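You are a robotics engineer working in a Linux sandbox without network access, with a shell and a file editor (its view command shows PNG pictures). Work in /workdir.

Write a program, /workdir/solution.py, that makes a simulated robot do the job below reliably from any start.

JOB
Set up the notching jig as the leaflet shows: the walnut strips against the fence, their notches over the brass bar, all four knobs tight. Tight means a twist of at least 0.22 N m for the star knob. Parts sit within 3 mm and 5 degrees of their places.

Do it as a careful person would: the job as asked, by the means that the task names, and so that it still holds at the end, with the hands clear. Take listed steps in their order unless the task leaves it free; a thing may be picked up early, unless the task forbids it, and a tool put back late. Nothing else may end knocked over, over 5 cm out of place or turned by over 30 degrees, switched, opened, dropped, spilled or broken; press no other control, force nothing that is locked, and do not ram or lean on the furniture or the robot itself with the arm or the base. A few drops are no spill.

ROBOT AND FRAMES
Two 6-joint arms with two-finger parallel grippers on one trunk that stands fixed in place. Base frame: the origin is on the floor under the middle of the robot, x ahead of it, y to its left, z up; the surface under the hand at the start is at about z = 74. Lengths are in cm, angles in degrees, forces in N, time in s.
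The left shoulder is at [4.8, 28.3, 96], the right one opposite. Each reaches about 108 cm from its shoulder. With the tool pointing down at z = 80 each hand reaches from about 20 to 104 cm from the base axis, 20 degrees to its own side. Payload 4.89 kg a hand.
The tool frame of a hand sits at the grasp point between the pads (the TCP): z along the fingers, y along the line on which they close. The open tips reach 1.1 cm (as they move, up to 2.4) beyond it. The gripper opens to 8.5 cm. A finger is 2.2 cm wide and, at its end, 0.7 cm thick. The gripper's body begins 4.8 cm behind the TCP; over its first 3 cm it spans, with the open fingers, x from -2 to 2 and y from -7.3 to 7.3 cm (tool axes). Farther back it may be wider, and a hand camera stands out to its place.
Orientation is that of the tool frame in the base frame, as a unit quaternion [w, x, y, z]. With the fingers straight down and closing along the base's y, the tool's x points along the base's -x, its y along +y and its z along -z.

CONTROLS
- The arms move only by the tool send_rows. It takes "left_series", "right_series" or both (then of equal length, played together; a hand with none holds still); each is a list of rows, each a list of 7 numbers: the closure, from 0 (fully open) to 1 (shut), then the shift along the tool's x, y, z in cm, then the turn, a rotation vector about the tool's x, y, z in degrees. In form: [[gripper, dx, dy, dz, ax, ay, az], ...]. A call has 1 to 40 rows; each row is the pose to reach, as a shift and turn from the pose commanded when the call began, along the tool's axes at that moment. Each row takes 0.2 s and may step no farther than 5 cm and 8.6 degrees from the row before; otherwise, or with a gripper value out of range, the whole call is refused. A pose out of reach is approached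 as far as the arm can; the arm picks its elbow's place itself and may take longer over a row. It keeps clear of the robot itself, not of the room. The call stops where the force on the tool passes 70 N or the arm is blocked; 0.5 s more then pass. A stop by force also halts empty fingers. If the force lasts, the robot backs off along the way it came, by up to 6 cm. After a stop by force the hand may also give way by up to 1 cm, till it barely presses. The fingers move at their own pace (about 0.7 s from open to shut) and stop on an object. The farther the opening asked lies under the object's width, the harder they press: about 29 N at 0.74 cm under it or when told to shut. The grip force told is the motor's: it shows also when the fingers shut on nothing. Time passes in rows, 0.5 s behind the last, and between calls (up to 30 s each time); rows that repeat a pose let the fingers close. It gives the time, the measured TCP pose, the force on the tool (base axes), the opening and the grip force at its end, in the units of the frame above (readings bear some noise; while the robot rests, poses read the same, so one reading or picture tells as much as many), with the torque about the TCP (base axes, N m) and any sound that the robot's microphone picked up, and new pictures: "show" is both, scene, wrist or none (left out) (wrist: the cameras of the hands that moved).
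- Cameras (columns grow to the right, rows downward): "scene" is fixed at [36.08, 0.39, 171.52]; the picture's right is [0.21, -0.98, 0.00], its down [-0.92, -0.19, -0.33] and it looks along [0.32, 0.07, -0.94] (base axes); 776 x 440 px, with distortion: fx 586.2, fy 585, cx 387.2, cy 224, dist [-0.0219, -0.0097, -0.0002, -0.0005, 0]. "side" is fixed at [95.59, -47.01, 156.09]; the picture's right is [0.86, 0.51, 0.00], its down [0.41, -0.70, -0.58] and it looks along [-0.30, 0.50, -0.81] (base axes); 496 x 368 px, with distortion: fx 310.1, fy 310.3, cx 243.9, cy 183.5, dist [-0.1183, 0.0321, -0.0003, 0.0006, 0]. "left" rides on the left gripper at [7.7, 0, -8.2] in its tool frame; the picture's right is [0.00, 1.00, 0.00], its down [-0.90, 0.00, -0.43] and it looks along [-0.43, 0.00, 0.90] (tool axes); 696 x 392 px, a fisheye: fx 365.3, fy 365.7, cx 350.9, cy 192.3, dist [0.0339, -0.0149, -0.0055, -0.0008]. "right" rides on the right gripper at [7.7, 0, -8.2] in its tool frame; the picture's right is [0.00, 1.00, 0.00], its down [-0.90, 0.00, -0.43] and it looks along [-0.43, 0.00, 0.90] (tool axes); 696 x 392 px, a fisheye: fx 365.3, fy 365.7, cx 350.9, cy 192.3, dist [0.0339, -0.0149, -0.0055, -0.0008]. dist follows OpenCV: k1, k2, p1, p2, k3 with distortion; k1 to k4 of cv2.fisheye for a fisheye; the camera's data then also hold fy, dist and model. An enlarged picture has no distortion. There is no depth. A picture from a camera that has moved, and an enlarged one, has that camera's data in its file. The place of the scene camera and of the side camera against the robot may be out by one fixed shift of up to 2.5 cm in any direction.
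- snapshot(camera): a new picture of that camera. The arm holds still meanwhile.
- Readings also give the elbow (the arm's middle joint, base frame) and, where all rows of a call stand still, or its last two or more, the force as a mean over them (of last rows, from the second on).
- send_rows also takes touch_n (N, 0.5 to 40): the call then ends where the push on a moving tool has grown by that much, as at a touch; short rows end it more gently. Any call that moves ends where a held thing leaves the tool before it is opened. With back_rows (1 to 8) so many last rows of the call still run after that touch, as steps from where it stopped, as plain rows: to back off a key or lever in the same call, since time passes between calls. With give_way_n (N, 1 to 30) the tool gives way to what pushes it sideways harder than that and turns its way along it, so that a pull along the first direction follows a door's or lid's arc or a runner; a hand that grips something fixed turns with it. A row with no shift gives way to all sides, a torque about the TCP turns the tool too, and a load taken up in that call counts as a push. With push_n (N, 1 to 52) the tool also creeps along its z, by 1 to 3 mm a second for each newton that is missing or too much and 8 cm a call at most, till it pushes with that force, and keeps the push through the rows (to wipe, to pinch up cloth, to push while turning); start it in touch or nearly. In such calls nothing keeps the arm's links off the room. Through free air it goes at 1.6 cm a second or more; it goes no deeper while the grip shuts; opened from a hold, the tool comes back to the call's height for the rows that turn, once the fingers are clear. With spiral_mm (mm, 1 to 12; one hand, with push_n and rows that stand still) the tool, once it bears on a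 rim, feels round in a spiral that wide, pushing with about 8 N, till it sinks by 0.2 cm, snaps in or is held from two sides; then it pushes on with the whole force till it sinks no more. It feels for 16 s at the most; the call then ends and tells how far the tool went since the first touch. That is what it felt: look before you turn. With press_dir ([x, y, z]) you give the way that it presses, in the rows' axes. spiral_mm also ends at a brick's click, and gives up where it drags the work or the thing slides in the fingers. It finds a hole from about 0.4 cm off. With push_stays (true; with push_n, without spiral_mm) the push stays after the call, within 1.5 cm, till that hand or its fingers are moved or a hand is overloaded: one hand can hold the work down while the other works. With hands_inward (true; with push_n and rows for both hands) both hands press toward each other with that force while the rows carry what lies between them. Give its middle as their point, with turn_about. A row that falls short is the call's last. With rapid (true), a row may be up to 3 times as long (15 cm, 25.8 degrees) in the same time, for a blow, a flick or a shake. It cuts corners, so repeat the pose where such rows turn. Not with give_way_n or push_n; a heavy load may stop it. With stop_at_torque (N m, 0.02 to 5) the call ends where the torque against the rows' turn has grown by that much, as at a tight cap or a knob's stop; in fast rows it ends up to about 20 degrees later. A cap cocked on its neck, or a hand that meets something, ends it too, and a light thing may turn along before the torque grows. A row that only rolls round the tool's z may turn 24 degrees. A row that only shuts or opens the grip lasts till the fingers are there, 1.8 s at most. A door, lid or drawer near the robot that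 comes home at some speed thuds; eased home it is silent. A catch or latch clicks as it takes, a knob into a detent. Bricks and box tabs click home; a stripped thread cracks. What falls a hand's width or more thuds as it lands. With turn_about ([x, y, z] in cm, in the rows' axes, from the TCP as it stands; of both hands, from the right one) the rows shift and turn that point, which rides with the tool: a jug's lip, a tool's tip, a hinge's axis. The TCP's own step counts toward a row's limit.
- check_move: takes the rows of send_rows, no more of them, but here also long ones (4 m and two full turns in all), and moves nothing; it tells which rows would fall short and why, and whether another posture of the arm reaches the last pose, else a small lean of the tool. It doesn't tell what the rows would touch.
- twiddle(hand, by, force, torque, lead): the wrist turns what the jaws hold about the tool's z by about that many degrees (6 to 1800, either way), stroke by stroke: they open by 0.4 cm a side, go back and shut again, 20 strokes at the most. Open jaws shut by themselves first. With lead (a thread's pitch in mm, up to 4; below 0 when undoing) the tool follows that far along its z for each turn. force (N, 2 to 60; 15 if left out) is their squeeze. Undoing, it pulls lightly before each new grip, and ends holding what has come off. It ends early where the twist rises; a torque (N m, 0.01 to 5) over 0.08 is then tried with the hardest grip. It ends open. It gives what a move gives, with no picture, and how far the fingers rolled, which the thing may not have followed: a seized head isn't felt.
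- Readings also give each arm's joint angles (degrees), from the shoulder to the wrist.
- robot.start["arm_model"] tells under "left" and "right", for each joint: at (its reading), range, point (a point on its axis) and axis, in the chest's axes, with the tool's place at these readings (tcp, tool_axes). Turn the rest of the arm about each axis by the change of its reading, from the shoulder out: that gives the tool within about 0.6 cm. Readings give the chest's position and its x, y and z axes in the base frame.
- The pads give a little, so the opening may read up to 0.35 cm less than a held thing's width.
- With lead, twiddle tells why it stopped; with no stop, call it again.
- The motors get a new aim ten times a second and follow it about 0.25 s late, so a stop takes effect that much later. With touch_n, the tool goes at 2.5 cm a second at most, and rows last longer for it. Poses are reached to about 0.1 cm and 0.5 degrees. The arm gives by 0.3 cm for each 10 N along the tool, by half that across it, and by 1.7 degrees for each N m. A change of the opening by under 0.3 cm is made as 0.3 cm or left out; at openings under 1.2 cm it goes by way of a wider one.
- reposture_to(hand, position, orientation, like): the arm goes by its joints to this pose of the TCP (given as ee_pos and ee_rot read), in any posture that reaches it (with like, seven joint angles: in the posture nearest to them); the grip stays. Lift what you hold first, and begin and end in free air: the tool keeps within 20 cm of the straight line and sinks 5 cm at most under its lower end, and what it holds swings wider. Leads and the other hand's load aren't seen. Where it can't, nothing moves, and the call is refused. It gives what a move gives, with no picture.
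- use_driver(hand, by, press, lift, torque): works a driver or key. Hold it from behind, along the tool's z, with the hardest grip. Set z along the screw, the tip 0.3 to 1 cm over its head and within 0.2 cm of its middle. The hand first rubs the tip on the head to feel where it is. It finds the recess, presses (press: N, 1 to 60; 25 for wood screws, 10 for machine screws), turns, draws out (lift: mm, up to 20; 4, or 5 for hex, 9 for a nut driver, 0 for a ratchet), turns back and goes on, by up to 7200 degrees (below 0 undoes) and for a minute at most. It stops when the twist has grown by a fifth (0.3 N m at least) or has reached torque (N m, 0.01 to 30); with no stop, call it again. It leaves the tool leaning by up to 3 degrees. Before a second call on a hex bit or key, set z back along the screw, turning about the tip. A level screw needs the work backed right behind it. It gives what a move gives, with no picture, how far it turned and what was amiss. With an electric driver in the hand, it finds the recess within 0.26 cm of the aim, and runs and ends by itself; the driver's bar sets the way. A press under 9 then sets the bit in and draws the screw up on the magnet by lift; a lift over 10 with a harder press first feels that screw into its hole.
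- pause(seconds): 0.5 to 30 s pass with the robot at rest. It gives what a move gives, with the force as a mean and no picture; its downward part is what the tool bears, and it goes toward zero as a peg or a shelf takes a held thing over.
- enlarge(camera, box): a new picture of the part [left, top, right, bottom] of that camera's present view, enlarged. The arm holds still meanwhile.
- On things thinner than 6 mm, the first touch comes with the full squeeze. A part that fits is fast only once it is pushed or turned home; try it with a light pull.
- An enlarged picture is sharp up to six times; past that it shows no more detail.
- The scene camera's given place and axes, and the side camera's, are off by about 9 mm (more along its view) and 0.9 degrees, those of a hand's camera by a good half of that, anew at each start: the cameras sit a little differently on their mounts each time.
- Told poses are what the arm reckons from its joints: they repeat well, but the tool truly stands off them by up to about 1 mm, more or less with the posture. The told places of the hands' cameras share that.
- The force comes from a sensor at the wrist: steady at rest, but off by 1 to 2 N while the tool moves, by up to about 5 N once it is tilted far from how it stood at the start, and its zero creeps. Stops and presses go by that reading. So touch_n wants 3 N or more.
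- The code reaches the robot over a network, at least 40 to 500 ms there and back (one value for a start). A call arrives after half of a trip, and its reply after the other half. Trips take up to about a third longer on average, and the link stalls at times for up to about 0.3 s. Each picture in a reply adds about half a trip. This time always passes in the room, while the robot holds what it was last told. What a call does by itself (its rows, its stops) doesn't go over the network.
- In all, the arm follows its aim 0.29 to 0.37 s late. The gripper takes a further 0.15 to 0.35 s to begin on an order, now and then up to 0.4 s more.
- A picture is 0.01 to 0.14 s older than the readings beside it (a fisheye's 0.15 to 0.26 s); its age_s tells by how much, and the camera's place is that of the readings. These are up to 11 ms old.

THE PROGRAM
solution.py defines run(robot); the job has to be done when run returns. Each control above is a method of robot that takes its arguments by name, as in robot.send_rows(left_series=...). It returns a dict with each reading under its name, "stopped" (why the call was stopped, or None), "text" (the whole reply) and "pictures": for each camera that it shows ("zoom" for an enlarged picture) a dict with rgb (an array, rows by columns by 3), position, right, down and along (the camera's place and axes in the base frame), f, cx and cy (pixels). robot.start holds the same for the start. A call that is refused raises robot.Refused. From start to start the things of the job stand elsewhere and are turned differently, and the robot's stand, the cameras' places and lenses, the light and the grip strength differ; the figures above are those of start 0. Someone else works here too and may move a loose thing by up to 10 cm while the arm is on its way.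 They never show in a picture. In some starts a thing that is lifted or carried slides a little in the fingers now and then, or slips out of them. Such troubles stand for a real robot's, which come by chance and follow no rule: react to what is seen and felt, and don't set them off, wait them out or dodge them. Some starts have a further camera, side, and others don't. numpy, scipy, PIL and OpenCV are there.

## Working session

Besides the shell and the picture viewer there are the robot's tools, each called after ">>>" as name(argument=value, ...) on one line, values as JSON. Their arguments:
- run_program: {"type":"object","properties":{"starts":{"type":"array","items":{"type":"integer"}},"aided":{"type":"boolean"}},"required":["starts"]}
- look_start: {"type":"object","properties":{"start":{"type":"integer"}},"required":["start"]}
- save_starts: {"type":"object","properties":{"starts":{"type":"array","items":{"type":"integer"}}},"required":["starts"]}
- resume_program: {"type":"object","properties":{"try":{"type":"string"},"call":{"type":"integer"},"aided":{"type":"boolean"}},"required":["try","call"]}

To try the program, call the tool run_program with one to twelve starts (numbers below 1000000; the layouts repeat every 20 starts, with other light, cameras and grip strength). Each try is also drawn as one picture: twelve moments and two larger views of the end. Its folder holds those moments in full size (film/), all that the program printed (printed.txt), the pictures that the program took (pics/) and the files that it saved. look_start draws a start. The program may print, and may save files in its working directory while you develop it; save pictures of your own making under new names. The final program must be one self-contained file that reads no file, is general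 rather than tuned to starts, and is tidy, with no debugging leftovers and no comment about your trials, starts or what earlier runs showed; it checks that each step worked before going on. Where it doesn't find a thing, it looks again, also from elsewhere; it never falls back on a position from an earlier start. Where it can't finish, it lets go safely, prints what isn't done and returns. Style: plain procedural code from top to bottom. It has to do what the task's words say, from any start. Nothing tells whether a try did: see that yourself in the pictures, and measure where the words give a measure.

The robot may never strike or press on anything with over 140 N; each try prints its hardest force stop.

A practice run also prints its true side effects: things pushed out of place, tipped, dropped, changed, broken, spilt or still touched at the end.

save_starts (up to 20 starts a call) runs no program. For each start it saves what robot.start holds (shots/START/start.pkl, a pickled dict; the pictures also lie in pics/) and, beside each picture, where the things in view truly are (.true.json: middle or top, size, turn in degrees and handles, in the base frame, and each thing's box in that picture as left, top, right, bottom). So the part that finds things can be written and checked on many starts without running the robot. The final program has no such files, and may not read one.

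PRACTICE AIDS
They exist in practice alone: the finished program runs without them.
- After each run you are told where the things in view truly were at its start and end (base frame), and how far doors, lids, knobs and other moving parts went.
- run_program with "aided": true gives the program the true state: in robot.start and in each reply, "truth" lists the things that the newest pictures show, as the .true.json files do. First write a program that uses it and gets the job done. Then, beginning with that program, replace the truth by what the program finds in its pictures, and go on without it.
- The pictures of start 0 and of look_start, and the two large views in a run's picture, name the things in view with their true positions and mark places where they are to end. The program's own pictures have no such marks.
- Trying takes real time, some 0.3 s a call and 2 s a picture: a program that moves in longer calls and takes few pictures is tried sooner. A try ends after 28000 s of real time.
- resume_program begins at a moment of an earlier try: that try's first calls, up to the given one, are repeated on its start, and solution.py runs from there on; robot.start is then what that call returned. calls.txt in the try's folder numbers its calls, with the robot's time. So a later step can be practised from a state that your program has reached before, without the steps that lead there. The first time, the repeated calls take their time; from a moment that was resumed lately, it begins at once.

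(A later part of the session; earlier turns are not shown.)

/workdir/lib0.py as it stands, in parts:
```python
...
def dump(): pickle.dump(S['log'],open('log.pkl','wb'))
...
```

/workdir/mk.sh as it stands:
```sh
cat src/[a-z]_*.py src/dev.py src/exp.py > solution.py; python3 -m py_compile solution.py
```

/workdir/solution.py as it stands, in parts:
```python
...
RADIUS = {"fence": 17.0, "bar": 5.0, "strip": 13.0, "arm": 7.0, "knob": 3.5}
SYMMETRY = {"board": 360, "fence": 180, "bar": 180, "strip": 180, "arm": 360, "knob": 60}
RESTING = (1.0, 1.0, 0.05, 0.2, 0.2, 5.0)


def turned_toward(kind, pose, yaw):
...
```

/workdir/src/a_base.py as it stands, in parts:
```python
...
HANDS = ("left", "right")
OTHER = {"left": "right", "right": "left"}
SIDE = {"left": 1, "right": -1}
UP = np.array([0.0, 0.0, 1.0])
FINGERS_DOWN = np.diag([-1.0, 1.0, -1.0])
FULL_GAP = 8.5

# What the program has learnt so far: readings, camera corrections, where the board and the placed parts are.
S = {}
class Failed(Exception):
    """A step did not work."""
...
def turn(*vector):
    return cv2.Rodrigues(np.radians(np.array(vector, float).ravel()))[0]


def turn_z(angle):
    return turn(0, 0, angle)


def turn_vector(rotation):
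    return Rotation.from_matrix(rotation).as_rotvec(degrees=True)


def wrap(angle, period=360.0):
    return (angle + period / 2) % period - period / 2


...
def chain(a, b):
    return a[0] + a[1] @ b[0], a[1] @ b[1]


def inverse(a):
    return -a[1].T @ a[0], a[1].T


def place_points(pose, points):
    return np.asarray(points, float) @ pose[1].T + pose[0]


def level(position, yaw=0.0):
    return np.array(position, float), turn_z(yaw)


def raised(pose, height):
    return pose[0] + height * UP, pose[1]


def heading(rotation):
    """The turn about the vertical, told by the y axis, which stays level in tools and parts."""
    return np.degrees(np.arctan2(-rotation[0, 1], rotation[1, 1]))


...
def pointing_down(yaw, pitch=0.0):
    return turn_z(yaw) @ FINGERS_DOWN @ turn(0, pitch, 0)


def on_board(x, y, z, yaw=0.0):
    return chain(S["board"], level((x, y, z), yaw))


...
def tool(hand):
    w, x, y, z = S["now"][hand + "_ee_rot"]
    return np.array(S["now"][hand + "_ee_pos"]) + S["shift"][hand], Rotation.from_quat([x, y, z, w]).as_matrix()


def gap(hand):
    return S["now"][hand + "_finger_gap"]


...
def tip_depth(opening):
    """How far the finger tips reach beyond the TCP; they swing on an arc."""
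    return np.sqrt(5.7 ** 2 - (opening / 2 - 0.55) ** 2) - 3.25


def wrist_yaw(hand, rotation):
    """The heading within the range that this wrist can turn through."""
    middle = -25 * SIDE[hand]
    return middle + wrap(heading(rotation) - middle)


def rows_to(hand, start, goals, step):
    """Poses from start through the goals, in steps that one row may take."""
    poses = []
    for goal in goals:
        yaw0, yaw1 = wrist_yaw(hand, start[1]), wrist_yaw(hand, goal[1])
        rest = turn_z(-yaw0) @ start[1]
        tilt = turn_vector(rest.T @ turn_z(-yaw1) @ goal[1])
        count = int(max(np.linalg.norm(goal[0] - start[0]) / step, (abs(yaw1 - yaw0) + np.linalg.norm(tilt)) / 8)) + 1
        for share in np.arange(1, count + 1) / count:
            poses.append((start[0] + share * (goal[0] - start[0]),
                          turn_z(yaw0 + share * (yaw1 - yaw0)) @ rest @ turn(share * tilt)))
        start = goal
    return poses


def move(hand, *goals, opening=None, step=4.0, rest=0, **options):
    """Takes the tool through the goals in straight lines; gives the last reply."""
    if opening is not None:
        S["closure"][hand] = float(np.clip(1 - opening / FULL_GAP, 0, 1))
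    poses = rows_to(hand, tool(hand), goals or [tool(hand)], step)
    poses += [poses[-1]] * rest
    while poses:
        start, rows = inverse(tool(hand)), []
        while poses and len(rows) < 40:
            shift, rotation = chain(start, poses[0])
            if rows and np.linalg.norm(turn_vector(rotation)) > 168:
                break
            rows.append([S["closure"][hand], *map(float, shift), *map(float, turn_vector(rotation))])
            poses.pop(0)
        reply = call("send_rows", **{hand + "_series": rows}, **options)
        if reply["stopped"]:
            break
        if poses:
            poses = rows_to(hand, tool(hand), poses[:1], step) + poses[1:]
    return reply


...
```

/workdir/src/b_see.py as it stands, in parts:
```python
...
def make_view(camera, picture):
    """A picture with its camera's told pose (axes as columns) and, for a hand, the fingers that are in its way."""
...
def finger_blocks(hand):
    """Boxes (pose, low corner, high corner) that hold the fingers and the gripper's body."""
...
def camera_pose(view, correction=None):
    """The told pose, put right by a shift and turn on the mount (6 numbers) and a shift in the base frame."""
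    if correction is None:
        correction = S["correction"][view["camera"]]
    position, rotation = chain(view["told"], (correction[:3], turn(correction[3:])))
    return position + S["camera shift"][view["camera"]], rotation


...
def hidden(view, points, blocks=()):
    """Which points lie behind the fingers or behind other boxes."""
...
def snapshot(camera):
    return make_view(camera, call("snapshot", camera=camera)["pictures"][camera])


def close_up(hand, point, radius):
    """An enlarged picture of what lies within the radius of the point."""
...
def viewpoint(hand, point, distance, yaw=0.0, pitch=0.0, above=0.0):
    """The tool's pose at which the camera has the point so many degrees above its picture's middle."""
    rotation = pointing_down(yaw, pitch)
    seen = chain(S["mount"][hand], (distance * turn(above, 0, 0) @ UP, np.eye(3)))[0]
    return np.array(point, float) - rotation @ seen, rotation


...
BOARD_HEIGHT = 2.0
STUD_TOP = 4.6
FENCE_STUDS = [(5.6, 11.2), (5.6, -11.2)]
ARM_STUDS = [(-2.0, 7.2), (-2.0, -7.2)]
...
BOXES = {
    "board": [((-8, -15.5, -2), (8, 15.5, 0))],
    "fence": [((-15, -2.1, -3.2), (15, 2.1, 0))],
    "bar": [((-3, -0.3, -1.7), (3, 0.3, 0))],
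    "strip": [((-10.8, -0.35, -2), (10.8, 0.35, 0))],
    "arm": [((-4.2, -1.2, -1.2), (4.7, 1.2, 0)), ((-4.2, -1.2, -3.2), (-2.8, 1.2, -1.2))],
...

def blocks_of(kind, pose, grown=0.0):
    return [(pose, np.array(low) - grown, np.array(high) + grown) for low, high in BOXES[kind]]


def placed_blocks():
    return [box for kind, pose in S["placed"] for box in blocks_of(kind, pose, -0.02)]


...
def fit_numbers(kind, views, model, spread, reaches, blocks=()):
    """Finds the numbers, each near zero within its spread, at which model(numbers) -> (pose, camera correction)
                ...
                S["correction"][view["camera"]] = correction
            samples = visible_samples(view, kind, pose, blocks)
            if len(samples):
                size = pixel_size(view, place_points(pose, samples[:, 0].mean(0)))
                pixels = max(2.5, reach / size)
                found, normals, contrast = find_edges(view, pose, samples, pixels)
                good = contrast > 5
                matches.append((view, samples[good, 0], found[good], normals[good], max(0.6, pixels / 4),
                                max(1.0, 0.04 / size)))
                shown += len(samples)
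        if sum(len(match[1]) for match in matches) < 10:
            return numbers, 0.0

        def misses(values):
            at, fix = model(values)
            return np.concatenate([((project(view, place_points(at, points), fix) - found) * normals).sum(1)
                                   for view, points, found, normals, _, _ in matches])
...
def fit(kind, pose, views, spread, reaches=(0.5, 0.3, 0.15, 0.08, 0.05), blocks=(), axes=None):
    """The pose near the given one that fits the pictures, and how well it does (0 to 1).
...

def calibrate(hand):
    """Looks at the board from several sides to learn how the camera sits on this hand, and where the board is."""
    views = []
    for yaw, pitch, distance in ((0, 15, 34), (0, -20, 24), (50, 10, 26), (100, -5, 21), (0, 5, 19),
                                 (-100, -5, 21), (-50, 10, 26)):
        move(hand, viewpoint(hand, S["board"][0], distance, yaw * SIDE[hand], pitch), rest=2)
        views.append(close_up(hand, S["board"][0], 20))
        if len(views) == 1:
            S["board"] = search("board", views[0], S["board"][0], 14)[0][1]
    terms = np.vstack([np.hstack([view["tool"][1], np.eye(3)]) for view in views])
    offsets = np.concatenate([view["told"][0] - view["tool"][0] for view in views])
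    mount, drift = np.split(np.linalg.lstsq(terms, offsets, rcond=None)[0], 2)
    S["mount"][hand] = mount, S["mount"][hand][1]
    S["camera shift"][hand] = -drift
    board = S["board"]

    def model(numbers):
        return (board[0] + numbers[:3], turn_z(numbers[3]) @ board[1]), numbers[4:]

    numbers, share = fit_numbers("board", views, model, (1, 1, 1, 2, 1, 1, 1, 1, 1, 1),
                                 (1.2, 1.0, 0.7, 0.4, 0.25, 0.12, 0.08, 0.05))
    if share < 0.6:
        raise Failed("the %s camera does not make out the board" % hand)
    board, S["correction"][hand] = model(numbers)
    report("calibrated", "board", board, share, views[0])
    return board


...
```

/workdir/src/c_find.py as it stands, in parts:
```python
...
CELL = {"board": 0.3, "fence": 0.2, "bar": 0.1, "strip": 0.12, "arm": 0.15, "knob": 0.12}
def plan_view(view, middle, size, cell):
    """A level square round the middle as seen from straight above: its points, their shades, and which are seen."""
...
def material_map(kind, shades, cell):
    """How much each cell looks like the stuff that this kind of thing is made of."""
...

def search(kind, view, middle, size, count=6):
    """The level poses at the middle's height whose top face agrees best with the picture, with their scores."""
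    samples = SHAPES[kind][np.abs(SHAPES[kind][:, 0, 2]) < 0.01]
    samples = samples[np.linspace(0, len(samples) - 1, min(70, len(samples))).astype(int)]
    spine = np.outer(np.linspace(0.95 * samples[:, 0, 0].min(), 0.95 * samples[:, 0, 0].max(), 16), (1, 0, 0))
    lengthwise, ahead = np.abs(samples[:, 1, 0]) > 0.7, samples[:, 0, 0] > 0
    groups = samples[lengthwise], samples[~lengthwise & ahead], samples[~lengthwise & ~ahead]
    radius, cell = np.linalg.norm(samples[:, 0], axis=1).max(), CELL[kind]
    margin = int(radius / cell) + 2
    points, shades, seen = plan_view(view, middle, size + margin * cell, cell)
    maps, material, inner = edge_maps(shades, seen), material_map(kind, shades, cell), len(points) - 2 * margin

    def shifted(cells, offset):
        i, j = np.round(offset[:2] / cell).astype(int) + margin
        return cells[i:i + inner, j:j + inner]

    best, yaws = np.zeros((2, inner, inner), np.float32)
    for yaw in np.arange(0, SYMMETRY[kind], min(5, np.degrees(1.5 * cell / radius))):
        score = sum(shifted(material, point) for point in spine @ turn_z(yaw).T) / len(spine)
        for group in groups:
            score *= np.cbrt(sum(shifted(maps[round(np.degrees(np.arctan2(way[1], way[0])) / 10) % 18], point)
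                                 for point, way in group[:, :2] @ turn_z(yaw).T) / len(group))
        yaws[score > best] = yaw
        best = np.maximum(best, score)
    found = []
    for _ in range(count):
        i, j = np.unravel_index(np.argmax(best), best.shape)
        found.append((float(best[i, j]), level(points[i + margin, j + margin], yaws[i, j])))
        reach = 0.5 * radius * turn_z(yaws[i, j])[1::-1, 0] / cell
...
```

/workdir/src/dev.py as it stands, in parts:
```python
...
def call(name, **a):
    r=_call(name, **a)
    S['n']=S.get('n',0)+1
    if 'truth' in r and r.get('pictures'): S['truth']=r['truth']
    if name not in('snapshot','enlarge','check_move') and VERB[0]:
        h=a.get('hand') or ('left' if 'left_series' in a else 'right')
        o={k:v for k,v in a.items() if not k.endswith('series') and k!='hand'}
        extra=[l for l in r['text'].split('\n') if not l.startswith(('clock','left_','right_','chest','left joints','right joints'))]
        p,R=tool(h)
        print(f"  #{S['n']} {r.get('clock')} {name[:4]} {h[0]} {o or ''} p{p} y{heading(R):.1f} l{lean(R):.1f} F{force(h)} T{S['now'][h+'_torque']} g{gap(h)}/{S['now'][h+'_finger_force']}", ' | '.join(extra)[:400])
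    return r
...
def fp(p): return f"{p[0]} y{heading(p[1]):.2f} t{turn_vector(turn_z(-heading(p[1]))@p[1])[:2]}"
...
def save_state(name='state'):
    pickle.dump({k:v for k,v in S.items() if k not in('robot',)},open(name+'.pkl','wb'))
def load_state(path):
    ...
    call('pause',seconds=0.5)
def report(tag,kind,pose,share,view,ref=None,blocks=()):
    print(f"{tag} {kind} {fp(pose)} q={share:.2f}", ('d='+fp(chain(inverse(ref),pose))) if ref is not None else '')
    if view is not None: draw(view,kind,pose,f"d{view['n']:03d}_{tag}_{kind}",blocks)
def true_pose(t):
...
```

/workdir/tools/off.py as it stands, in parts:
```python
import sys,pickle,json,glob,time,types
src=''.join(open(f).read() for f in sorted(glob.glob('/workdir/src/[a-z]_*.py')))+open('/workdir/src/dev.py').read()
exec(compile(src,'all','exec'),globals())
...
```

```bash
cd /workdir && cp -r src /tmp/src_old && python3 - <<'EOF'
s=open('src/a_base.py').read()
old=s[s.index('def wrist_yaw'):s.index('def rows_to')]
new='''def wrist_middle(hand, position):
    """The tool's heading at which the wrist is in the middle of its range: straight away from the shoulder."""
    return np.degrees(np.arctan2(position[1] - SHOULDER[1] * SIDE[hand], position[0] - SHOULDER[0]))


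def wrist_yaw(hand, pose):
    """The heading, counted so that it lies within the range that the wrist can turn through."""
    middle = wrist_middle(hand, pose[0])
    return middle + wrap(heading(pose[1]) - middle)


'''
s=s.replace(old,new).replace("wrist_yaw(hand, start[1]), wrist_yaw(hand, goal[1])","wrist_yaw(hand, start), wrist_yaw(hand, goal)")
s=s.replace("FULL_GAP = 8.5\n","FULL_GAP = 8.5\nSHOULDER = (4.8, 28.3)\n")
old=s[s.index('def move('):]
new='''def closure(hand, opening=None):
    if opening is not None:
        S["closure"][hand] = float(np.clip(1 - opening / FULL_GAP, 0, 1))
    return S["closure"][hand]


def send(hand, rows, **options):
    """Runs the rows; tells whether they ended at the touch or the twist that the options ask for."""
    why = call("send_rows", **{hand + "_series": rows}, **options)["stopped"]
    if why and not (options and "asked" in why):
        raise Failed("the %s hand was stopped: %s" % (hand, why))
    return bool(why)


def move(hand, *goals, opening=None, step=4.0, rest=0, **options):
    """Takes the tool through the goals in straight lines; tells whether a touch ended that."""
    poses = rows_to(hand, tool(hand), goals or [tool(hand)], step)
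    poses += [poses[-1]] * rest
    while poses:
        start, rows = inverse(tool(hand)), []
        while poses and len(rows) < 40:
            shift, rotation = chain(start, poses[0])
            if rows and np.linalg.norm(turn_vector(rotation)) > 168:
                break
            rows.append([closure(hand, opening), *map(float, shift), *map(float, turn_vector(rotation))])
            poses.pop(0)
        if send(hand, rows, **options):
            return True
        if poses:
            poses = rows_to(hand, tool(hand), poses[:1], step) + poses[1:]
    return False


def nudge(hand, shift, **options):
    position, rotation = tool(hand)
    return move(hand, (position + np.array(shift, float), rotation), **options)


def set_fingers(hand, opening):
    move(hand, opening=opening, rest=1)


def rolling(hand, angle, step=22, sink=0.0):
    """Rows that turn the tool about its own axis, clockwise as seen from above."""
    count = int(np.ceil(abs(angle) / step))
    return [[closure(hand), 0, 0, sink * k / count, 0, 0, angle * k / count] for k in range(1, count + 1)]


def travel(hand, goal, height, **options):
    """Rises to the height, crosses over and comes down on the goal."""
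    start = tool(hand)
    goals = [raised(start, height - start[0][2])] if start[0][2] < height - 0.5 else []
    if goal[0][2] < height - 0.5:
        goals.append(raised(goal, height - goal[0][2]))
    move(hand, *goals, goal, **options)


def park(hand):
    spot = np.array([50.0, 46.0 * SIDE[hand], S["table"] + 30])
    if np.linalg.norm(tool(hand)[0] - spot) > 2:
        travel(hand, (spot, pointing_down(0)), S["table"] + 16)


def hand_for(point):
    """The hand on the point's side of the board; the other one gets out of its way."""
    hand = "left" if point[1] > S["board"][0][1] + 5 else "right"
    park(OTHER[hand])
    return hand
'''
s=s.replace(old,new)
open('src/a_base.py','w').write(s)

s=open('src/b_see.py').read()
s=s.replace("max(1.0, 0.04 / size)","max(1.2, 0.06 / size)")
s=s[:s.index('def calibrate(hand)')]+'''def best_fit(kind, guesses, views, spread, enough=2.0, **options):
    """The best of the fits that start from the guesses; stops at one that is good enough."""
    best = guesses[0], 0.0
    for guess in guesses:
        best = max(best, fit(kind, guess, views, spread, **options), key=lambda result: result[1])
        if best[1] >= enough:
            break
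    return best
'''
s=s.replace('''def blocks_of(''','''SYMMETRY = {"board": 360, "fence": 180, "bar": 180, "strip": 180, "arm": 360, "knob": 60}


def blocks_of(''').replace("}\n\n\nSYMMETRY","}\nSYMMETRY")
open('src/b_see.py','w').write(s)
EOF
cat >> src/c_find.py <<'EOF'


def looks_like(kind, view, pose):
    """How much of the part's top, were it at this pose, shows the right stuff (0 to 1)."""
    cell = CELL[kind]
    points, shades, _ = plan_view(view, pose[0], 17, cell)
    cells = np.round((place_points(pose, spine_of(kind)) - points[0, 0]) / cell).astype(int)
    return float(material_map(kind, shades, cell)[cells[:, 0], cells[:, 1]].mean())


# ---------------------------------------------------------------- finding the board

LYING = (0.5, 0.5, 0.01, 0.02, 0.02, 2)


def board_in(view, middle, size):
    """The board in a picture whose camera is only roughly placed, or None."""
    for _, pose in search("board", view, middle, size, 2):
        if fit("board", pose, [view], (2, 2, 2, 0.5, 0.5, 3), (0.4, 0.3, 0.2, 0.15))[1] > 0.8:
            return pose
    return None


def find_board():
    """Finds the board roughly: in the first pictures, else by looking over the table with a hand."""
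    middle = np.array([68.0, 0.0, S["table"] + BOARD_HEIGHT])
    for camera, picture in S["robot"].start["pictures"].items():
        S["board"] = board_in(make_view(camera, picture), middle, 30)
        if S["board"]:
            return
    park("left")
    for spot in middle + np.array([(0, 0, 0), (-8, -20, 0), (-8, 20, 0), (-20, 0, 0)]):
        move("right", viewpoint("right", spot, 42, 0, 5), rest=2)
        S["board"] = board_in(snapshot("right"), spot, 25)
        if S["board"]:
            return
    raise Failed("the board is nowhere to be seen")


def calibrate(hand):
    """Looks at the board from several sides to learn how the camera sits on this hand, and where the board is."""
    park(OTHER[hand])
    views = []
    for aside, yaw, pitch, distance in ((0, 0, 15, 34), (12, 0, -5, 22), (0, 0, -20, 24), (0, 50, 10, 26),
                                        (0, 100, -5, 21), (-12, 0, -5, 22), (0, -100, -5, 21), (0, -50, 10, 26)):
        point = on_board(0, aside * SIDE[hand], 0)[0]
        move(hand, viewpoint(hand, point, distance, yaw * SIDE[hand], pitch), rest=2)
        views.append(close_up(hand, point, 20))
        if len(views) == 1:
            S["board"] = search("board", views[0], point, 14, 1)[0][1]
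    terms = np.vstack([np.hstack([view["tool"][1], np.eye(3)]) for view in views])
    offsets = np.concatenate([view["told"][0] - view["tool"][0] for view in views])
    mount, drift = np.split(np.linalg.lstsq(terms, offsets, rcond=None)[0], 2)
    S["mount"][hand] = mount, S["mount"][hand][1]
    S["camera shift"][hand] = -drift
    board = S["board"]

    def model(numbers):
        return (board[0] + numbers[:3], turn_z(numbers[3]) @ board[1]), numbers[4:]

    numbers, share = fit_numbers("board", views, model, (1, 1, 1, 2, 1, 1, 1, 1, 1, 1),
                                 (1.2, 1.0, 0.7, 0.4, 0.25, 0.12, 0.08, 0.05))
    if share < 0.7:
        S["correction"][hand] = np.zeros(6)
        raise Failed("the %s camera does not make out the board" % hand)
    S["board"], S["correction"][hand] = model(numbers)
    report("calibrated", "board", S["board"], share, views[0])  #dev
    return S["board"][0]


def get_bearings():
    """Finds the board, and makes both hands and their cameras agree on where it is."""
    find_board()
    difference = -calibrate("right") + calibrate("left")
    if np.linalg.norm(difference) < 0.25:
        S["shift"]["right"] = S["shift"]["right"] + difference
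        S["camera shift"]["right"] = S["camera shift"]["right"] + difference
    S["table"] = S["board"][0][2] - BOARD_HEIGHT


def set_board(board):
    change = chain(board, inverse(S["board"]))
    S["placed"] = [(kind, chain(change, pose)) for kind, pose in S["placed"]]
    S["board"] = board


def look_at_board(hand, load=()):
    """Measures the board from above; gives the picture. The load is what the hand holds: (kind, pose in the hand)."""
    for distance in (31, 42, 36):
        middle = S["board"][0]
        travel(hand, viewpoint(hand, middle, distance, 0, 10, 5 if load else 0), middle[2] + 11, rest=2)
        view = close_up(hand, middle, 20) if distance == 31 else snapshot(hand)
        if load:
            view["blocks"] += blocks_of(load[0], chain(tool(hand), load[1]), 0.4)
        before, best = S["board"], (S["board"], 0.0)
        for guess in [before] + [pose for _, pose in search("board", view, middle, 14, 3)]:
            set_board(guess)
            best = max(best, fit("board", guess, [view], LYING, blocks=placed_blocks()), key=lambda result: result[1])
            if best[1] > 0.85:
                break
        set_board(best[0] if best[1] > 0.7 else before)
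        report("board", "board", best[0], best[1], view, before, placed_blocks())  #dev
        if best[1] > 0.7:
            return view
    raise Failed("the board is not to be made out")


# ---------------------------------------------------------------- finding loose parts

# How a part may rest on the table or in its holder: the height of its origin and its slope toward +x.
RESTS = {"fence": [(3.2, 0)], "bar": [(1.7, 0), (2.35, 0)], "strip": [(2.7, 0), (2.0, 0)],
         "arm": [(2.42, 14), (3.2, 0)], "knob": [(2.4, 0)]}
LEAST_SCORE = {"fence": 0.45, "bar": 0.2, "strip": 0.2, "arm": 0.4, "knob": 0.28}
RESTING = (0.5, 0.5, 0.08, 0.3, 0.3, 5)
# Where to look, in the board's frame: first round it, then farther out and on it.
NEAR_SPOTS = [(0, 26), (-20, 26), (-16, 0), (-12, -26), (10, -28)]
FAR_SPOTS = [(12, 30), (-10, 38), (-24, 14), (0, 0), (-24, -14), (-20, -38), (0, -38), (18, -32)]


def overview(hand, spot):
    travel(hand, viewpoint(hand, spot, 32, 0, 10 if spot[0] < 80 else 0, 5), S["table"] + 13, opening=FULL_GAP, rest=2)
    return snapshot(hand)


def candidates(kind, view, spot, size):
    """Likely places of loose parts of this kind, best first, as (score, pose)."""
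    middle = np.array([spot[0], spot[1], S["table"] + np.mean(RESTS[kind], axis=0)[0]])
    mounted = [box for other, pose in S["placed"] for box in blocks_of(other, pose, 0.3)]
    return [(score, pose) for score, pose in search(kind, view, middle, size, 8)
            if score > LEAST_SCORE[kind] and not hidden(dict(view, blocks=[]), pose[0][None], mounted)[0]]


def survey(spots, kinds):
    """Looks over the table and notes where parts of these kinds seem to lie."""
    for x, y in spots:
        spot = on_board(x, y, 0)[0]
        view = overview(hand_for(spot), spot)
        for kind in kinds:
            S["seen"][kind] += [(score, pose[0]) for score, pose in candidates(kind, view, spot + (3, 0, 0), 19)]
    for kind in kinds:
        distinct = []
        for score, point in sorted(S["seen"][kind], key=lambda sighting: -sighting[0]):
            if all(np.linalg.norm((point - other)[:2]) > 2.5 for _, other in distinct):
                distinct.append((score, point))
        S["seen"][kind] = distinct[:6]
        print("seen", kind, [(round(a, 2), b[:2].round().tolist()) for a, b in S["seen"][kind]])  #dev


def resting_poses(kind, pose, view):
    """The ways in which a part may rest so that its top shows in the view as at this pose."""
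    eye, poses = camera_pose(view)[0], []
    near_board = np.all(np.abs(chain(inverse(S["board"]), pose)[0][:2]) < (9.5, 17))
    for support in (0, BOARD_HEIGHT) if near_board else (0,):
        for height, slope in RESTS[kind]:
            position = eye + (pose[0] - eye) * (S["table"] + support + height - eye[2]) / (pose[0][2] - eye[2])
            poses.append((position, pose[1] @ turn(0, slope, 0)))
            if kind == "arm":
                poses.append((position + 0.2 * pose[1][:, 0], pose[1] @ turn_z(180) @ turn(0, slope, 0)))
    return poses
EOF
python3 - <<'EOF'
s=open('/workdir/src/c_find.py').read()
s=s.replace('''    spine = np.outer(np.linspace(0.95 * samples[:, 0, 0].min(), 0.95 * samples[:, 0, 0].max(), 16), (1, 0, 0))
''','''    spine = spine_of(kind)
''').replace('''def search(''','''def spine_of(kind):
    """Points along the middle of the top face."""
    low, high = BOXES[kind][0]
    return np.outer(np.linspace(0.95 * low[0], 0.95 * high[0], 16), (1, 0, 0))


def search(''')
open('/workdir/src/c_find.py','w').write(s)
EOF
cat > src/d_work.py <<'EOF'


# ---------------------------------------------------------------- picking up

WIDTH = {"fence": 4.2, "bar": 0.6, "strip": 0.7, "arm": 2.4, "knob": 3.5}
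OPENING = {"fence": 5.6, "bar": 1.7, "strip": 1.8, "arm": 3.6, "knob": 4.7}
GRIP_DEPTH = {"fence": 2.5, "bar": 0.72, "strip": 1.15, "arm": 1.15, "knob": 1.4}
GRIP_OFFSETS = {"fence": (0, -2.5, 2.5), "bar": (0, -1.4, 1.4), "strip": (-4,), "arm": (0, -1.3, 1.3), "knob": (0,)}
RADIUS = {"fence": 17.0, "bar": 5.0, "strip": 13.0, "arm": 7.0, "knob": 3.5}


def grip_pose(kind, pose, offset=0.0):
    return chain(pose, (np.array([offset, 0, tip_depth(WIDTH[kind]) - GRIP_DEPTH[kind]]), FINGERS_DOWN))


def backed_off(grip, distance):
    return grip[0] - distance * grip[1][:, 2], grip[1]


def clutter(view, kind, grip):
    """How much of the room that the open fingers need shows something else than the bare table (0 to 1)."""
    tips = backed_off(grip, -tip_depth(OPENING[kind]) + 0.5)
    points, shades, _ = plan_view(view, tips[0], 8, 0.2)
    tint = shades[..., 0] - shades[..., 1]
    room = [(x, side * (OPENING[kind] / 2 + y), 0) for x in np.linspace(-1.4, 1.4, 7)
            for y in np.linspace(0, 1.5, 5) for side in (1, -1)]
    cells = np.round((place_points(tips, room) - points[0, 0]) / 0.2).astype(int)
    return np.clip((tint[cells[:, 0], cells[:, 1]] - np.percentile(tint, 15) - 0.05) / 0.07, 0, 1).mean()


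def grips(hand, kind, pose, view):
    """The ways to grip the part, those with most room first, as (its pose named to suit the grip, the tool's pose)."""
    middle, period, options = wrist_middle(hand, pose[0]), SYMMETRY[kind], []
    for yaw in np.arange(0, 360, period):
        named = pose[0], pose[1] @ turn_z(yaw)
        twist = wrap(heading(named[1]) - middle)
        if abs(twist) <= max(100, period / 2):
            named = named[0], turn_z(np.clip(twist, -171, 171) - twist) @ named[1]
            for offset in GRIP_OFFSETS[kind]:
                grip = grip_pose(kind, named, offset)
                options.append((clutter(view, kind, grip) + abs(twist) / 1500 + abs(offset) / 25, named, grip))
    return [option[1:] for option in sorted(options, key=lambda option: option[0])]


def examine(hand, kind, pose, view):
    """Takes a close look from just above the part; gives its pose, or None if it isn't there."""
    guesses = resting_poses(kind, pose, view)
    pose = best_fit(kind, guesses, [view], RESTING, reaches=(0.3, 0.15, 0.08))[0]
    views = [view]
    for _ in range(3):
        above = backed_off(grips(hand, kind, pose, view)[0][1], GRIP_DEPTH[kind] + 3)
        travel(hand, above, S["table"] + 11, opening=OPENING[kind], rest=2)
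        views.append(close_up(hand, pose[0] if RADIUS[kind] < 10 else above[0] - (0, 0, 5), RADIUS[kind] + 1))
        pose, share = best_fit(kind, [pose] + guesses, views, RESTING)
        close_share = fit(kind, pose, views[-1:], RESTING, (0.08,))[1]
        report("look", kind, pose, share, views[-1], extra=(close_share, looks_like(kind, view, pose)))  #dev
        if min(share, close_share) < 0.55:
            return None
        if abs(wrap(heading(pose[1]) - heading(above[1]), SYMMETRY[kind])) < 20:
            break
    return pose


def places_to_look(kind):
    """Where such parts were seen; then where a new look round the table shows some."""
    for spots in ([], NEAR_SPOTS, FAR_SPOTS):
        survey(spots, [kind])
        while S["seen"][kind]:
            yield S["seen"][kind].pop(0)[1]


def locate(kind):
    """Finds a loose part of this kind; gives the hand that is over it, its pose and a picture from above."""
    rejected = []
    for spot in places_to_look(kind):
        hand = hand_for(spot)
        for _ in range(3):
            view = overview(hand, spot)
            options = [(score - 0.01 * np.linalg.norm(pose[0] - spot), pose)
                       for score, pose in candidates(kind, view, spot, 13)
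                       if all(np.linalg.norm(pose[0] - other) > 1 for other in rejected)]
            if not options:
                break
            guess = max(options, key=lambda option: option[0])[1]
            pose = examine(hand, kind, guess, view)
            if pose:
                S["seen"][kind] = [(score, point) for score, point in [(0.5, spot)] + S["seen"][kind]
                                   if np.linalg.norm((point - pose[0])[:2]) > 2]
                return hand, pose, view
            rejected.append(guess[0])
    raise Failed("no loose %s is to be seen" % kind)


def holds(hand, kind):
    return abs(gap(hand) - WIDTH[kind]) < 0.25


def pick_up(kind):
    """Finds a part and lifts it; gives the hand and the part's pose in it."""
    hand, pose, view = locate(kind)
    S["last seen"] = pose[0]
    for named, grip in grips(hand, kind, pose, view)[:3]:
        move(hand, backed_off(grip, GRIP_DEPTH[kind] + 2.5), backed_off(grip, GRIP_DEPTH[kind] + 0.6), step=1.5)
        if not move(hand, backed_off(grip, GRIP_DEPTH[kind] + 0.3), grip, step=0.4, touch_n=4):
            break
        if (grip[0] - tool(hand)[0]) @ grip[1][:, 2] < GRIP_DEPTH[kind] - 0.5:
            move(hand, backed_off(tool(hand), 0.1))
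            break
        move(hand, backed_off(grip, GRIP_DEPTH[kind] + 2.5))
    else:
        raise Failed("there is no room for the fingers round the %s" % kind)
    set_fingers(hand, 0)
    if not holds(hand, kind):
        raise Failed("the fingers missed the %s" % kind)
    position, rotation = chain(inverse(tool(hand)), named)
    S["held"] = hand, kind, tool(hand)
    move(hand, backed_off(tool(hand), 2), step=0.7)
    return hand, (position * (1, 0, 1), rotation)


# ---------------------------------------------------------------- putting in place

IN_HAND = (0.6, 0.1, 0.3, 0.7, 4, 0.7)
# How far above its seat a part first meets the stud, slot or bar that takes it, and how far if it is taken.
MEETS = {"fence": STUD_TOP, "bar": 0.9, "strip": 0.8, "arm": STUD_TOP - 2.0, "knob": 1.4}
TAKEN = {"fence": 0.3, "bar": 0.2, "strip": 0.3, "arm": 0.3, "knob": 1.0}
HOVER = {"fence": STUD_TOP + 0.5, "bar": 4.2, "strip": 2.3, "arm": 3.1, "knob": 2.2}
PUSH = {"fence": 10, "bar": 8, "strip": 5, "arm": 6, "knob": 4}
HEIGHT = {"fence": 3.2, "bar": 1.7, "strip": 2.0, "arm": 3.2, "knob": 2.4}


def measure_hold(hand, kind, held):
    """The part's pose in the hand, which may have changed on the way."""
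    if not holds(hand, kind) and kind != "knob":
        raise Failed("the %s is no longer in the hand" % kind)
    part = chain(tool(hand), held)
    views = [close_up(hand, place_points(part, (-8 if kind == "strip" else 0, 0, 0)), RADIUS[kind])]
    if kind == "fence":
        other = OTHER[hand]
        travel(other, (on_board(8.6, 21 * SIDE[other], 16)[0], pointing_down(0)), S["table"] + 18, rest=2)
        views.append(close_up(other, on_board(5.6, 11.2 * SIDE[other], 6)[0], 8))
        views[-1]["blocks"] += finger_blocks(hand)
        park(other)
    slides = [(x, z, pitch) for pitch in (0, -7, 7, -15, 15) for x in (0, -0.7, 0.7) for z in (0, 0.6)]
    guesses = [chain(tool(hand), chain((np.array([x, 0, z]), turn(0, pitch, 0)), held)) for x, z, pitch in slides]
    pose, share = best_fit(kind, guesses, views, IN_HAND, 0.88, axes=tool(hand)[1])
    report("held", kind, pose, share, views[-1], part)  #dev
    if share < 0.55:
        raise Failed("it is not to be seen how the %s lies in the hand" % kind)
    return chain(inverse(tool(hand)), pose)


def board_is_still_there(hand, kind, held):
    """Refines the board's pose from where the hand is; tells whether it lies as it did."""
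    view = snapshot(hand)
    blocks = blocks_of(kind, chain(tool(hand), held), 0.6) + placed_blocks()
    board, share = fit("board", S["board"], [view], (0.04, 0.04, 0.01, 0.02, 0.02, 0.15), (0.12, 0.08, 0.05), blocks)
    report("hover", "board", board, share, view, S["board"], blocks)  #dev
    if share > 0.7:
        set_board(board)
    return share > 0.7


def seat(hand, kind, held, spot):
    """Carries the part over its spot (x, y, z, yaw on the board) and lowers it; gives its pose in the hand."""
    def at(height, aside=(0, 0, 0)):
        return chain(chain(on_board(*spot), level(aside + height * UP)), inverse(held))

    def above():
        return chain(inverse(on_board(*spot)), chain(tool(hand), held))[0][2]

    def hover():
        clear = at(6.3 + HEIGHT[kind] - spot[2])[0][2]
        travel(hand, at(HOVER[kind]), max(clear, at(HOVER[kind])[0][2]), step=2.5, rest=2)

    hover()
    for attempt, aside in enumerate([(0, 0, 0), (0, 0, 0), (0.07, 0, 0), (0, 0.07, 0), (-0.07, 0, 0), (0, -0.07, 0)]):
        if attempt == 1 or not board_is_still_there(hand, kind, held):
            look_at_board(hand, (kind, held))
            hover()
        held = measure_hold(hand, kind, held)
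        move(hand, at(HOVER[kind], aside), at(MEETS[kind] + 0.45, aside), step=1)
        move(hand, at(MEETS[kind] + 0.25, aside), at(-0.3, aside), step=0.3, touch_n=PUSH[kind])
        if kind != "knob" and TAKEN[kind] < above() < MEETS[kind] - 0.55:
            move(hand, at(-0.3, aside), step=0.2, touch_n=2.5 * PUSH[kind])
        report("lowered", "", chain(inverse(on_board(*spot)), chain(tool(hand), held)), 0, None)  #dev
        if above() < TAKEN[kind]:
            return held
        nudge(hand, (HOVER[kind] - above()) * UP, step=1, rest=2)
    raise Failed("the %s does not go into its place" % kind)


def let_go(hand, opening):
    set_fingers(hand, opening)
    S["held"] = None
    nudge(hand, max(2, S["board"][0][2] + 10 - tool(hand)[0][2]) * UP, step=2)


def in_place(view, kind, pose, blocks):
    """Whether the picture shows the part within 3 mm and 5 degrees of this pose."""
    found, share = fit(kind, pose, [view], (0.3, 0.3, 0.02, 0.1, 0.1, 4), (0.3, 0.15, 0.08, 0.05), blocks)
    off = chain(inverse(pose), found)
    report("check", kind, found, share, view, pose, blocks, extra=looks_like(kind, view, found))  #dev
    return (share > 0.45 and np.linalg.norm(off[0]) < 0.3 and (kind == "knob" or abs(heading(off[1])) < 5)
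            and (kind == "bar" or looks_like(kind, view, found) > 0.6))


def confirm(hand, kind, spot):
    """Looks whether the part sits at its spot, and if so notes it as placed."""
    S["placed"].append((kind, on_board(*spot)))
    try:
        move(hand, opening=FULL_GAP)
        view = look_at_board(hand)
    finally:
        S["placed"].pop()
    if not in_place(view, kind, on_board(*spot), placed_blocks()):
        return False
    S["placed"].append((kind, on_board(*spot)))
    return True


# ---------------------------------------------------------------- the steps

THREAD_PITCH = 0.125
TIGHT = 0.35


def put_fence():
    hand, held = pick_up("fence")
    spot = (5.6, 0, 3.2, -90 * SIDE[hand])
    seat(hand, "fence", held, spot)
    let_go(hand, 5.6)
    return confirm(hand, "fence", spot)


def regrip_knob(hand):
    """Opens the fingers, turns them back by four lobes and shuts them again."""
    rows = [[closure(hand, OPENING["knob"]), 0, 0, 0, 0, 0, 0]] + rolling(hand, -240)
    send(hand, rows + [rows[-1], [closure(hand, 0)] + rows[-1][1:]])
    if not 3.2 < gap(hand) < 4.2:
        raise Failed("the knob is no longer between the fingers")


def screw_down(hand, held, stud, yaw):
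    """Starts the knob on its thread, runs it down stroke by stroke and tightens it."""
    height = chain(inverse(S["board"]), chain(tool(hand), held))[0][2]
    move(hand, *[chain(on_board(*stud, height - 0.05, yaw - angle), inverse(held)) for angle in (30, 60, 90, 120)])
    S["held"] = None
    set_fingers(hand, OPENING["knob"])
    send(hand, rolling(hand, -240))
    move(hand, grip_pose("knob", on_board(*stud, 5.6 + 0.6, yaw + 120)), rest=1)
    set_fingers(hand, 0)
    for _ in range(16):
        if send(hand, rolling(hand, 240, sink=THREAD_PITCH * 240 / 360), stop_at_torque=0.12):
            break
        regrip_knob(hand)
    else:
        raise Failed("the knob turns without coming down")
    for _ in range(3):
        if send(hand, rolling(hand, 44, step=2), stop_at_torque=TIGHT):
            break
        regrip_knob(hand)
    else:
        raise Failed("the knob does not get tight")
    upright = chain(inverse(tool(hand)), (on_board(*stud, 5.6)[0], turn_z(heading(tool(hand)[1]))))
    view = close_up(hand, tool(hand)[0], RADIUS["knob"] + 1)
    guesses = [raised(chain(tool(hand), upright), height) for height in (0, 0.35, 0.7)]
    knob, share = best_fit("knob", guesses, [view], (0.08, 0.08, 0.4, 0.2, 0.2, 8))
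    report("tight", "knob", knob, share, view, guesses[0])  #dev
    if share < 0.5 or knob[0][2] > guesses[0][0][2] + 0.3:
        raise Failed("the knob binds before it is down")
    return heading(knob[1]) - heading(S["board"][1])


def put_knob(stud):
    hand, held = pick_up("knob")
    yaw = wrist_middle(hand, on_board(*stud, 0)[0]) - heading(S["board"][1])
    held = seat(hand, "knob", held, (*stud, 5.6, yaw))
    yaw = screw_down(hand, held, stud, yaw)
    let_go(hand, 4.9)
    return confirm(hand, "knob", (*stud, 5.6, yaw))


def put_bar():
    hand, held = pick_up("bar")
    spot = (0.4, 0, 0.8, 0)
    seat(hand, "bar", held, spot)
    let_go(hand, 1.8)
    return confirm(hand, "bar", spot)


def push_strip(hand, home):
    """Slides the strip along the bar toward the fence, with a finger on either side of the bar."""
    def at(x, z=tip_depth(5) + 0.2):
        return chain(on_board(x, 0, z), (np.zeros(3), FINGERS_DOWN))

    travel(hand, at(-2.4, tip_depth(5) + 2.5), S["board"][0][2] + 8, opening=5)
    if move(hand, at(-2.4), step=0.5, touch_n=4):
        raise Failed("something is in the way in front of the strips")
    move(hand, at(home - 1.25), step=0.3, touch_n=3)
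    report("pushed", "", chain(inverse(S["board"]), tool(hand)), 0, None)  #dev
    move(hand, at(home - 2.0), at(home - 2.0, 10), step=2)


def put_strip(index):
    hand, held = pick_up("strip")
    home, yaw = 3.15 - 0.7 * index, -90 * SIDE[hand]
    seat(hand, "strip", held, (-0.4, 0, 2.0, yaw))
    let_go(hand, 1.3)
    for _ in range(2):
        push_strip(hand, home)
        if confirm(hand, "strip", (home, 0, 2.0, yaw)):
            return True
    return False


def put_arm(stud):
    hand, held = pick_up("arm")
    spot = (*stud, 3.2, 0)
    seat(hand, "arm", held, spot)
    let_go(hand, 3.6)
    return confirm(hand, "arm", spot)


def free_hands():
    """Puts back what is still held where it came from, opens the fingers and lifts both hands clear."""
    if S["held"]:
        hand, kind, origin = S["held"]
        S["held"] = None
        if gap(hand) > WIDTH[kind] - 0.3:
            travel(hand, backed_off(origin, 2), S["board"][0][2] + 11, step=2.5)
            move(hand, backed_off(origin, -0.2), step=0.3, touch_n=4)
        else:
            S["last seen"] = tool(hand)[0]
    for hand in HANDS:
        if tool(hand)[0][2] < S["table"] + 12:
            let_go(hand, min(FULL_GAP, gap(hand) + 1.2))


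def do_step(kind, step, *arguments):
    for _ in range(4):
        S["last seen"] = None
        try:
            if step(*arguments):
                return
            print("The %s is not in its place yet." % kind)
        except Failed as trouble:
            print("Trouble: %s." % trouble)
            debug_stop()  #dev
        free_hands()
        if S["last seen"] is not None:
            S["seen"][kind].insert(0, (1.0, S["last seen"]))
    raise Failed("it did not work in four attempts")


def start_up(robot):
    cameras = robot.start["pictures"]
    S.clear()
    S.update({"robot": robot, "now": dict(robot.start), "table": 74.0, "placed": [], "held": None, "lens": {},
              "mount": {}, "seen": {kind: [] for kind in RESTS},
              "closure": {hand: 0.0 for hand in HANDS}, "shift": {hand: np.zeros(3) for hand in HANDS},
              "correction": {camera: np.zeros(6) for camera in cameras},
              "camera shift": {camera: np.zeros(3) for camera in cameras}})
    for hand in HANDS:
        S["lens"][hand] = make_view(hand, cameras[hand])
        S["mount"][hand] = chain(inverse(tool(hand)), S["lens"][hand]["told"])


STEPS = ([("the fence", "fence", put_fence)]
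         + [("a knob on the fence", "knob", put_knob, stud) for stud in FENCE_STUDS]
         + [("the brass bar", "bar", put_bar)]
         + [("strip %d" % (index + 1), "strip", put_strip, index) for index in range(4)]
         + [("a hold-down arm", "arm", put_arm, stud) for stud in ARM_STUDS]
         + [("a knob on a hold-down arm", "knob", put_knob, stud) for stud in ARM_STUDS])
EOF
python3 - <<'EOF'
s=open('/workdir/src/dev.py').read()
s=s.replace('''def report(tag,kind,pose,share,view,ref=None,blocks=()):
    print(f"{tag} {kind} {fp(pose)} q={share:.2f}", ('d='+fp(chain(inverse(ref),pose))) if ref is not None else '')
''','''def nearest_truth(kind,pose):
    c=[p for k,p in map(true_pose,S.get('truth') or []) if k==kind]
    if not c: return ''
    p=min(c,key=lambda p:np.linalg.norm(p[0]-pose[0]))
    return f"ERR{pose[0]-p[0]} {wrap(heading(pose[1])-heading(p[1]),SYMMETRY[kind]):.0f}"
def debug_stop():
    S['troubles']=S.get('troubles',0)+1
    for h in HANDS:
        if tool(h)[0][2]<100: cv2.imwrite(f"t{S['n']:03d}_{h}.jpg",snapshot(h)['rgb'][...,::-1])
    cv2.imwrite(f"t{S['n']:03d}_scene.jpg",snapshot('scene')['rgb'][...,::-1])
    for x in S.get('truth') or []:
        if true_pose(x)[0]: print('   TRUE',x['name'][:12],x['centre'],x['yaw'],x['tilt'] or '')
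    if S['troubles']>MAXT[0]: raise KeyboardInterrupt
MAXT=[2]
def report(tag,kind,pose,share,view,ref=None,blocks=(),extra=''):
    print(f"{tag} #{S['n']} {kind} {fp(pose)} q={share:.2f}", ('d='+fp(chain(inverse(ref),pose))) if ref is not None else '', np.round(extra,2) if extra!='' else '', nearest_truth(kind,pose) if kind else '')
''')
s=s.replace("' | '.join(extra)[:400]","' | '.join(extra).replace('the force on the tool changed by as much as was asked; the commanded pose now lies on the row','TOUCH').replace('s line, as far along as the tool got','')[:400]")
s=s.replace("pickle.dump({k:v for k,v in S.items() if k not in('robot',)}","pickle.dump({k:v for k,v in S.items() if k not in('robot',)}")
open('/workdir/src/dev.py','w').write(s)
EOF
cat > src/exp.py <<'EOF'
def run(robot):
    start_up(robot)
    try:
        get_bearings()
        survey(NEAR_SPOTS, list(RESTS))
        for i,(name,*step) in enumerate(STEPS):
            save_state(f'state{i}'); print('STEP',i,name,'after call',S['n'],'clock',S.get('clock'))
            do_step(*step)
        for h in HANDS: park(h)
        print('DONE')
    except KeyboardInterrupt: print('ABORT')
    except Failed as e: print('FAILED',e)
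    except Exception: traceback.print_exc(file=__import__('sys').stdout)
EOF
sed -i "s/    S\['n'\]=S.get('n',0)+1/    S['n']=S.get('n',0)+1; S['clock']=r.get('clock',S.get('clock'))/" src/dev.py
sh mk.sh; python3 -m pyflakes solution.py 2>/dev/null | head; grep -h -o '"stopped": *"[^"]*"' -r runs/010_start0 | sort | uniq -c | head -3
```

```text
(no output)
```

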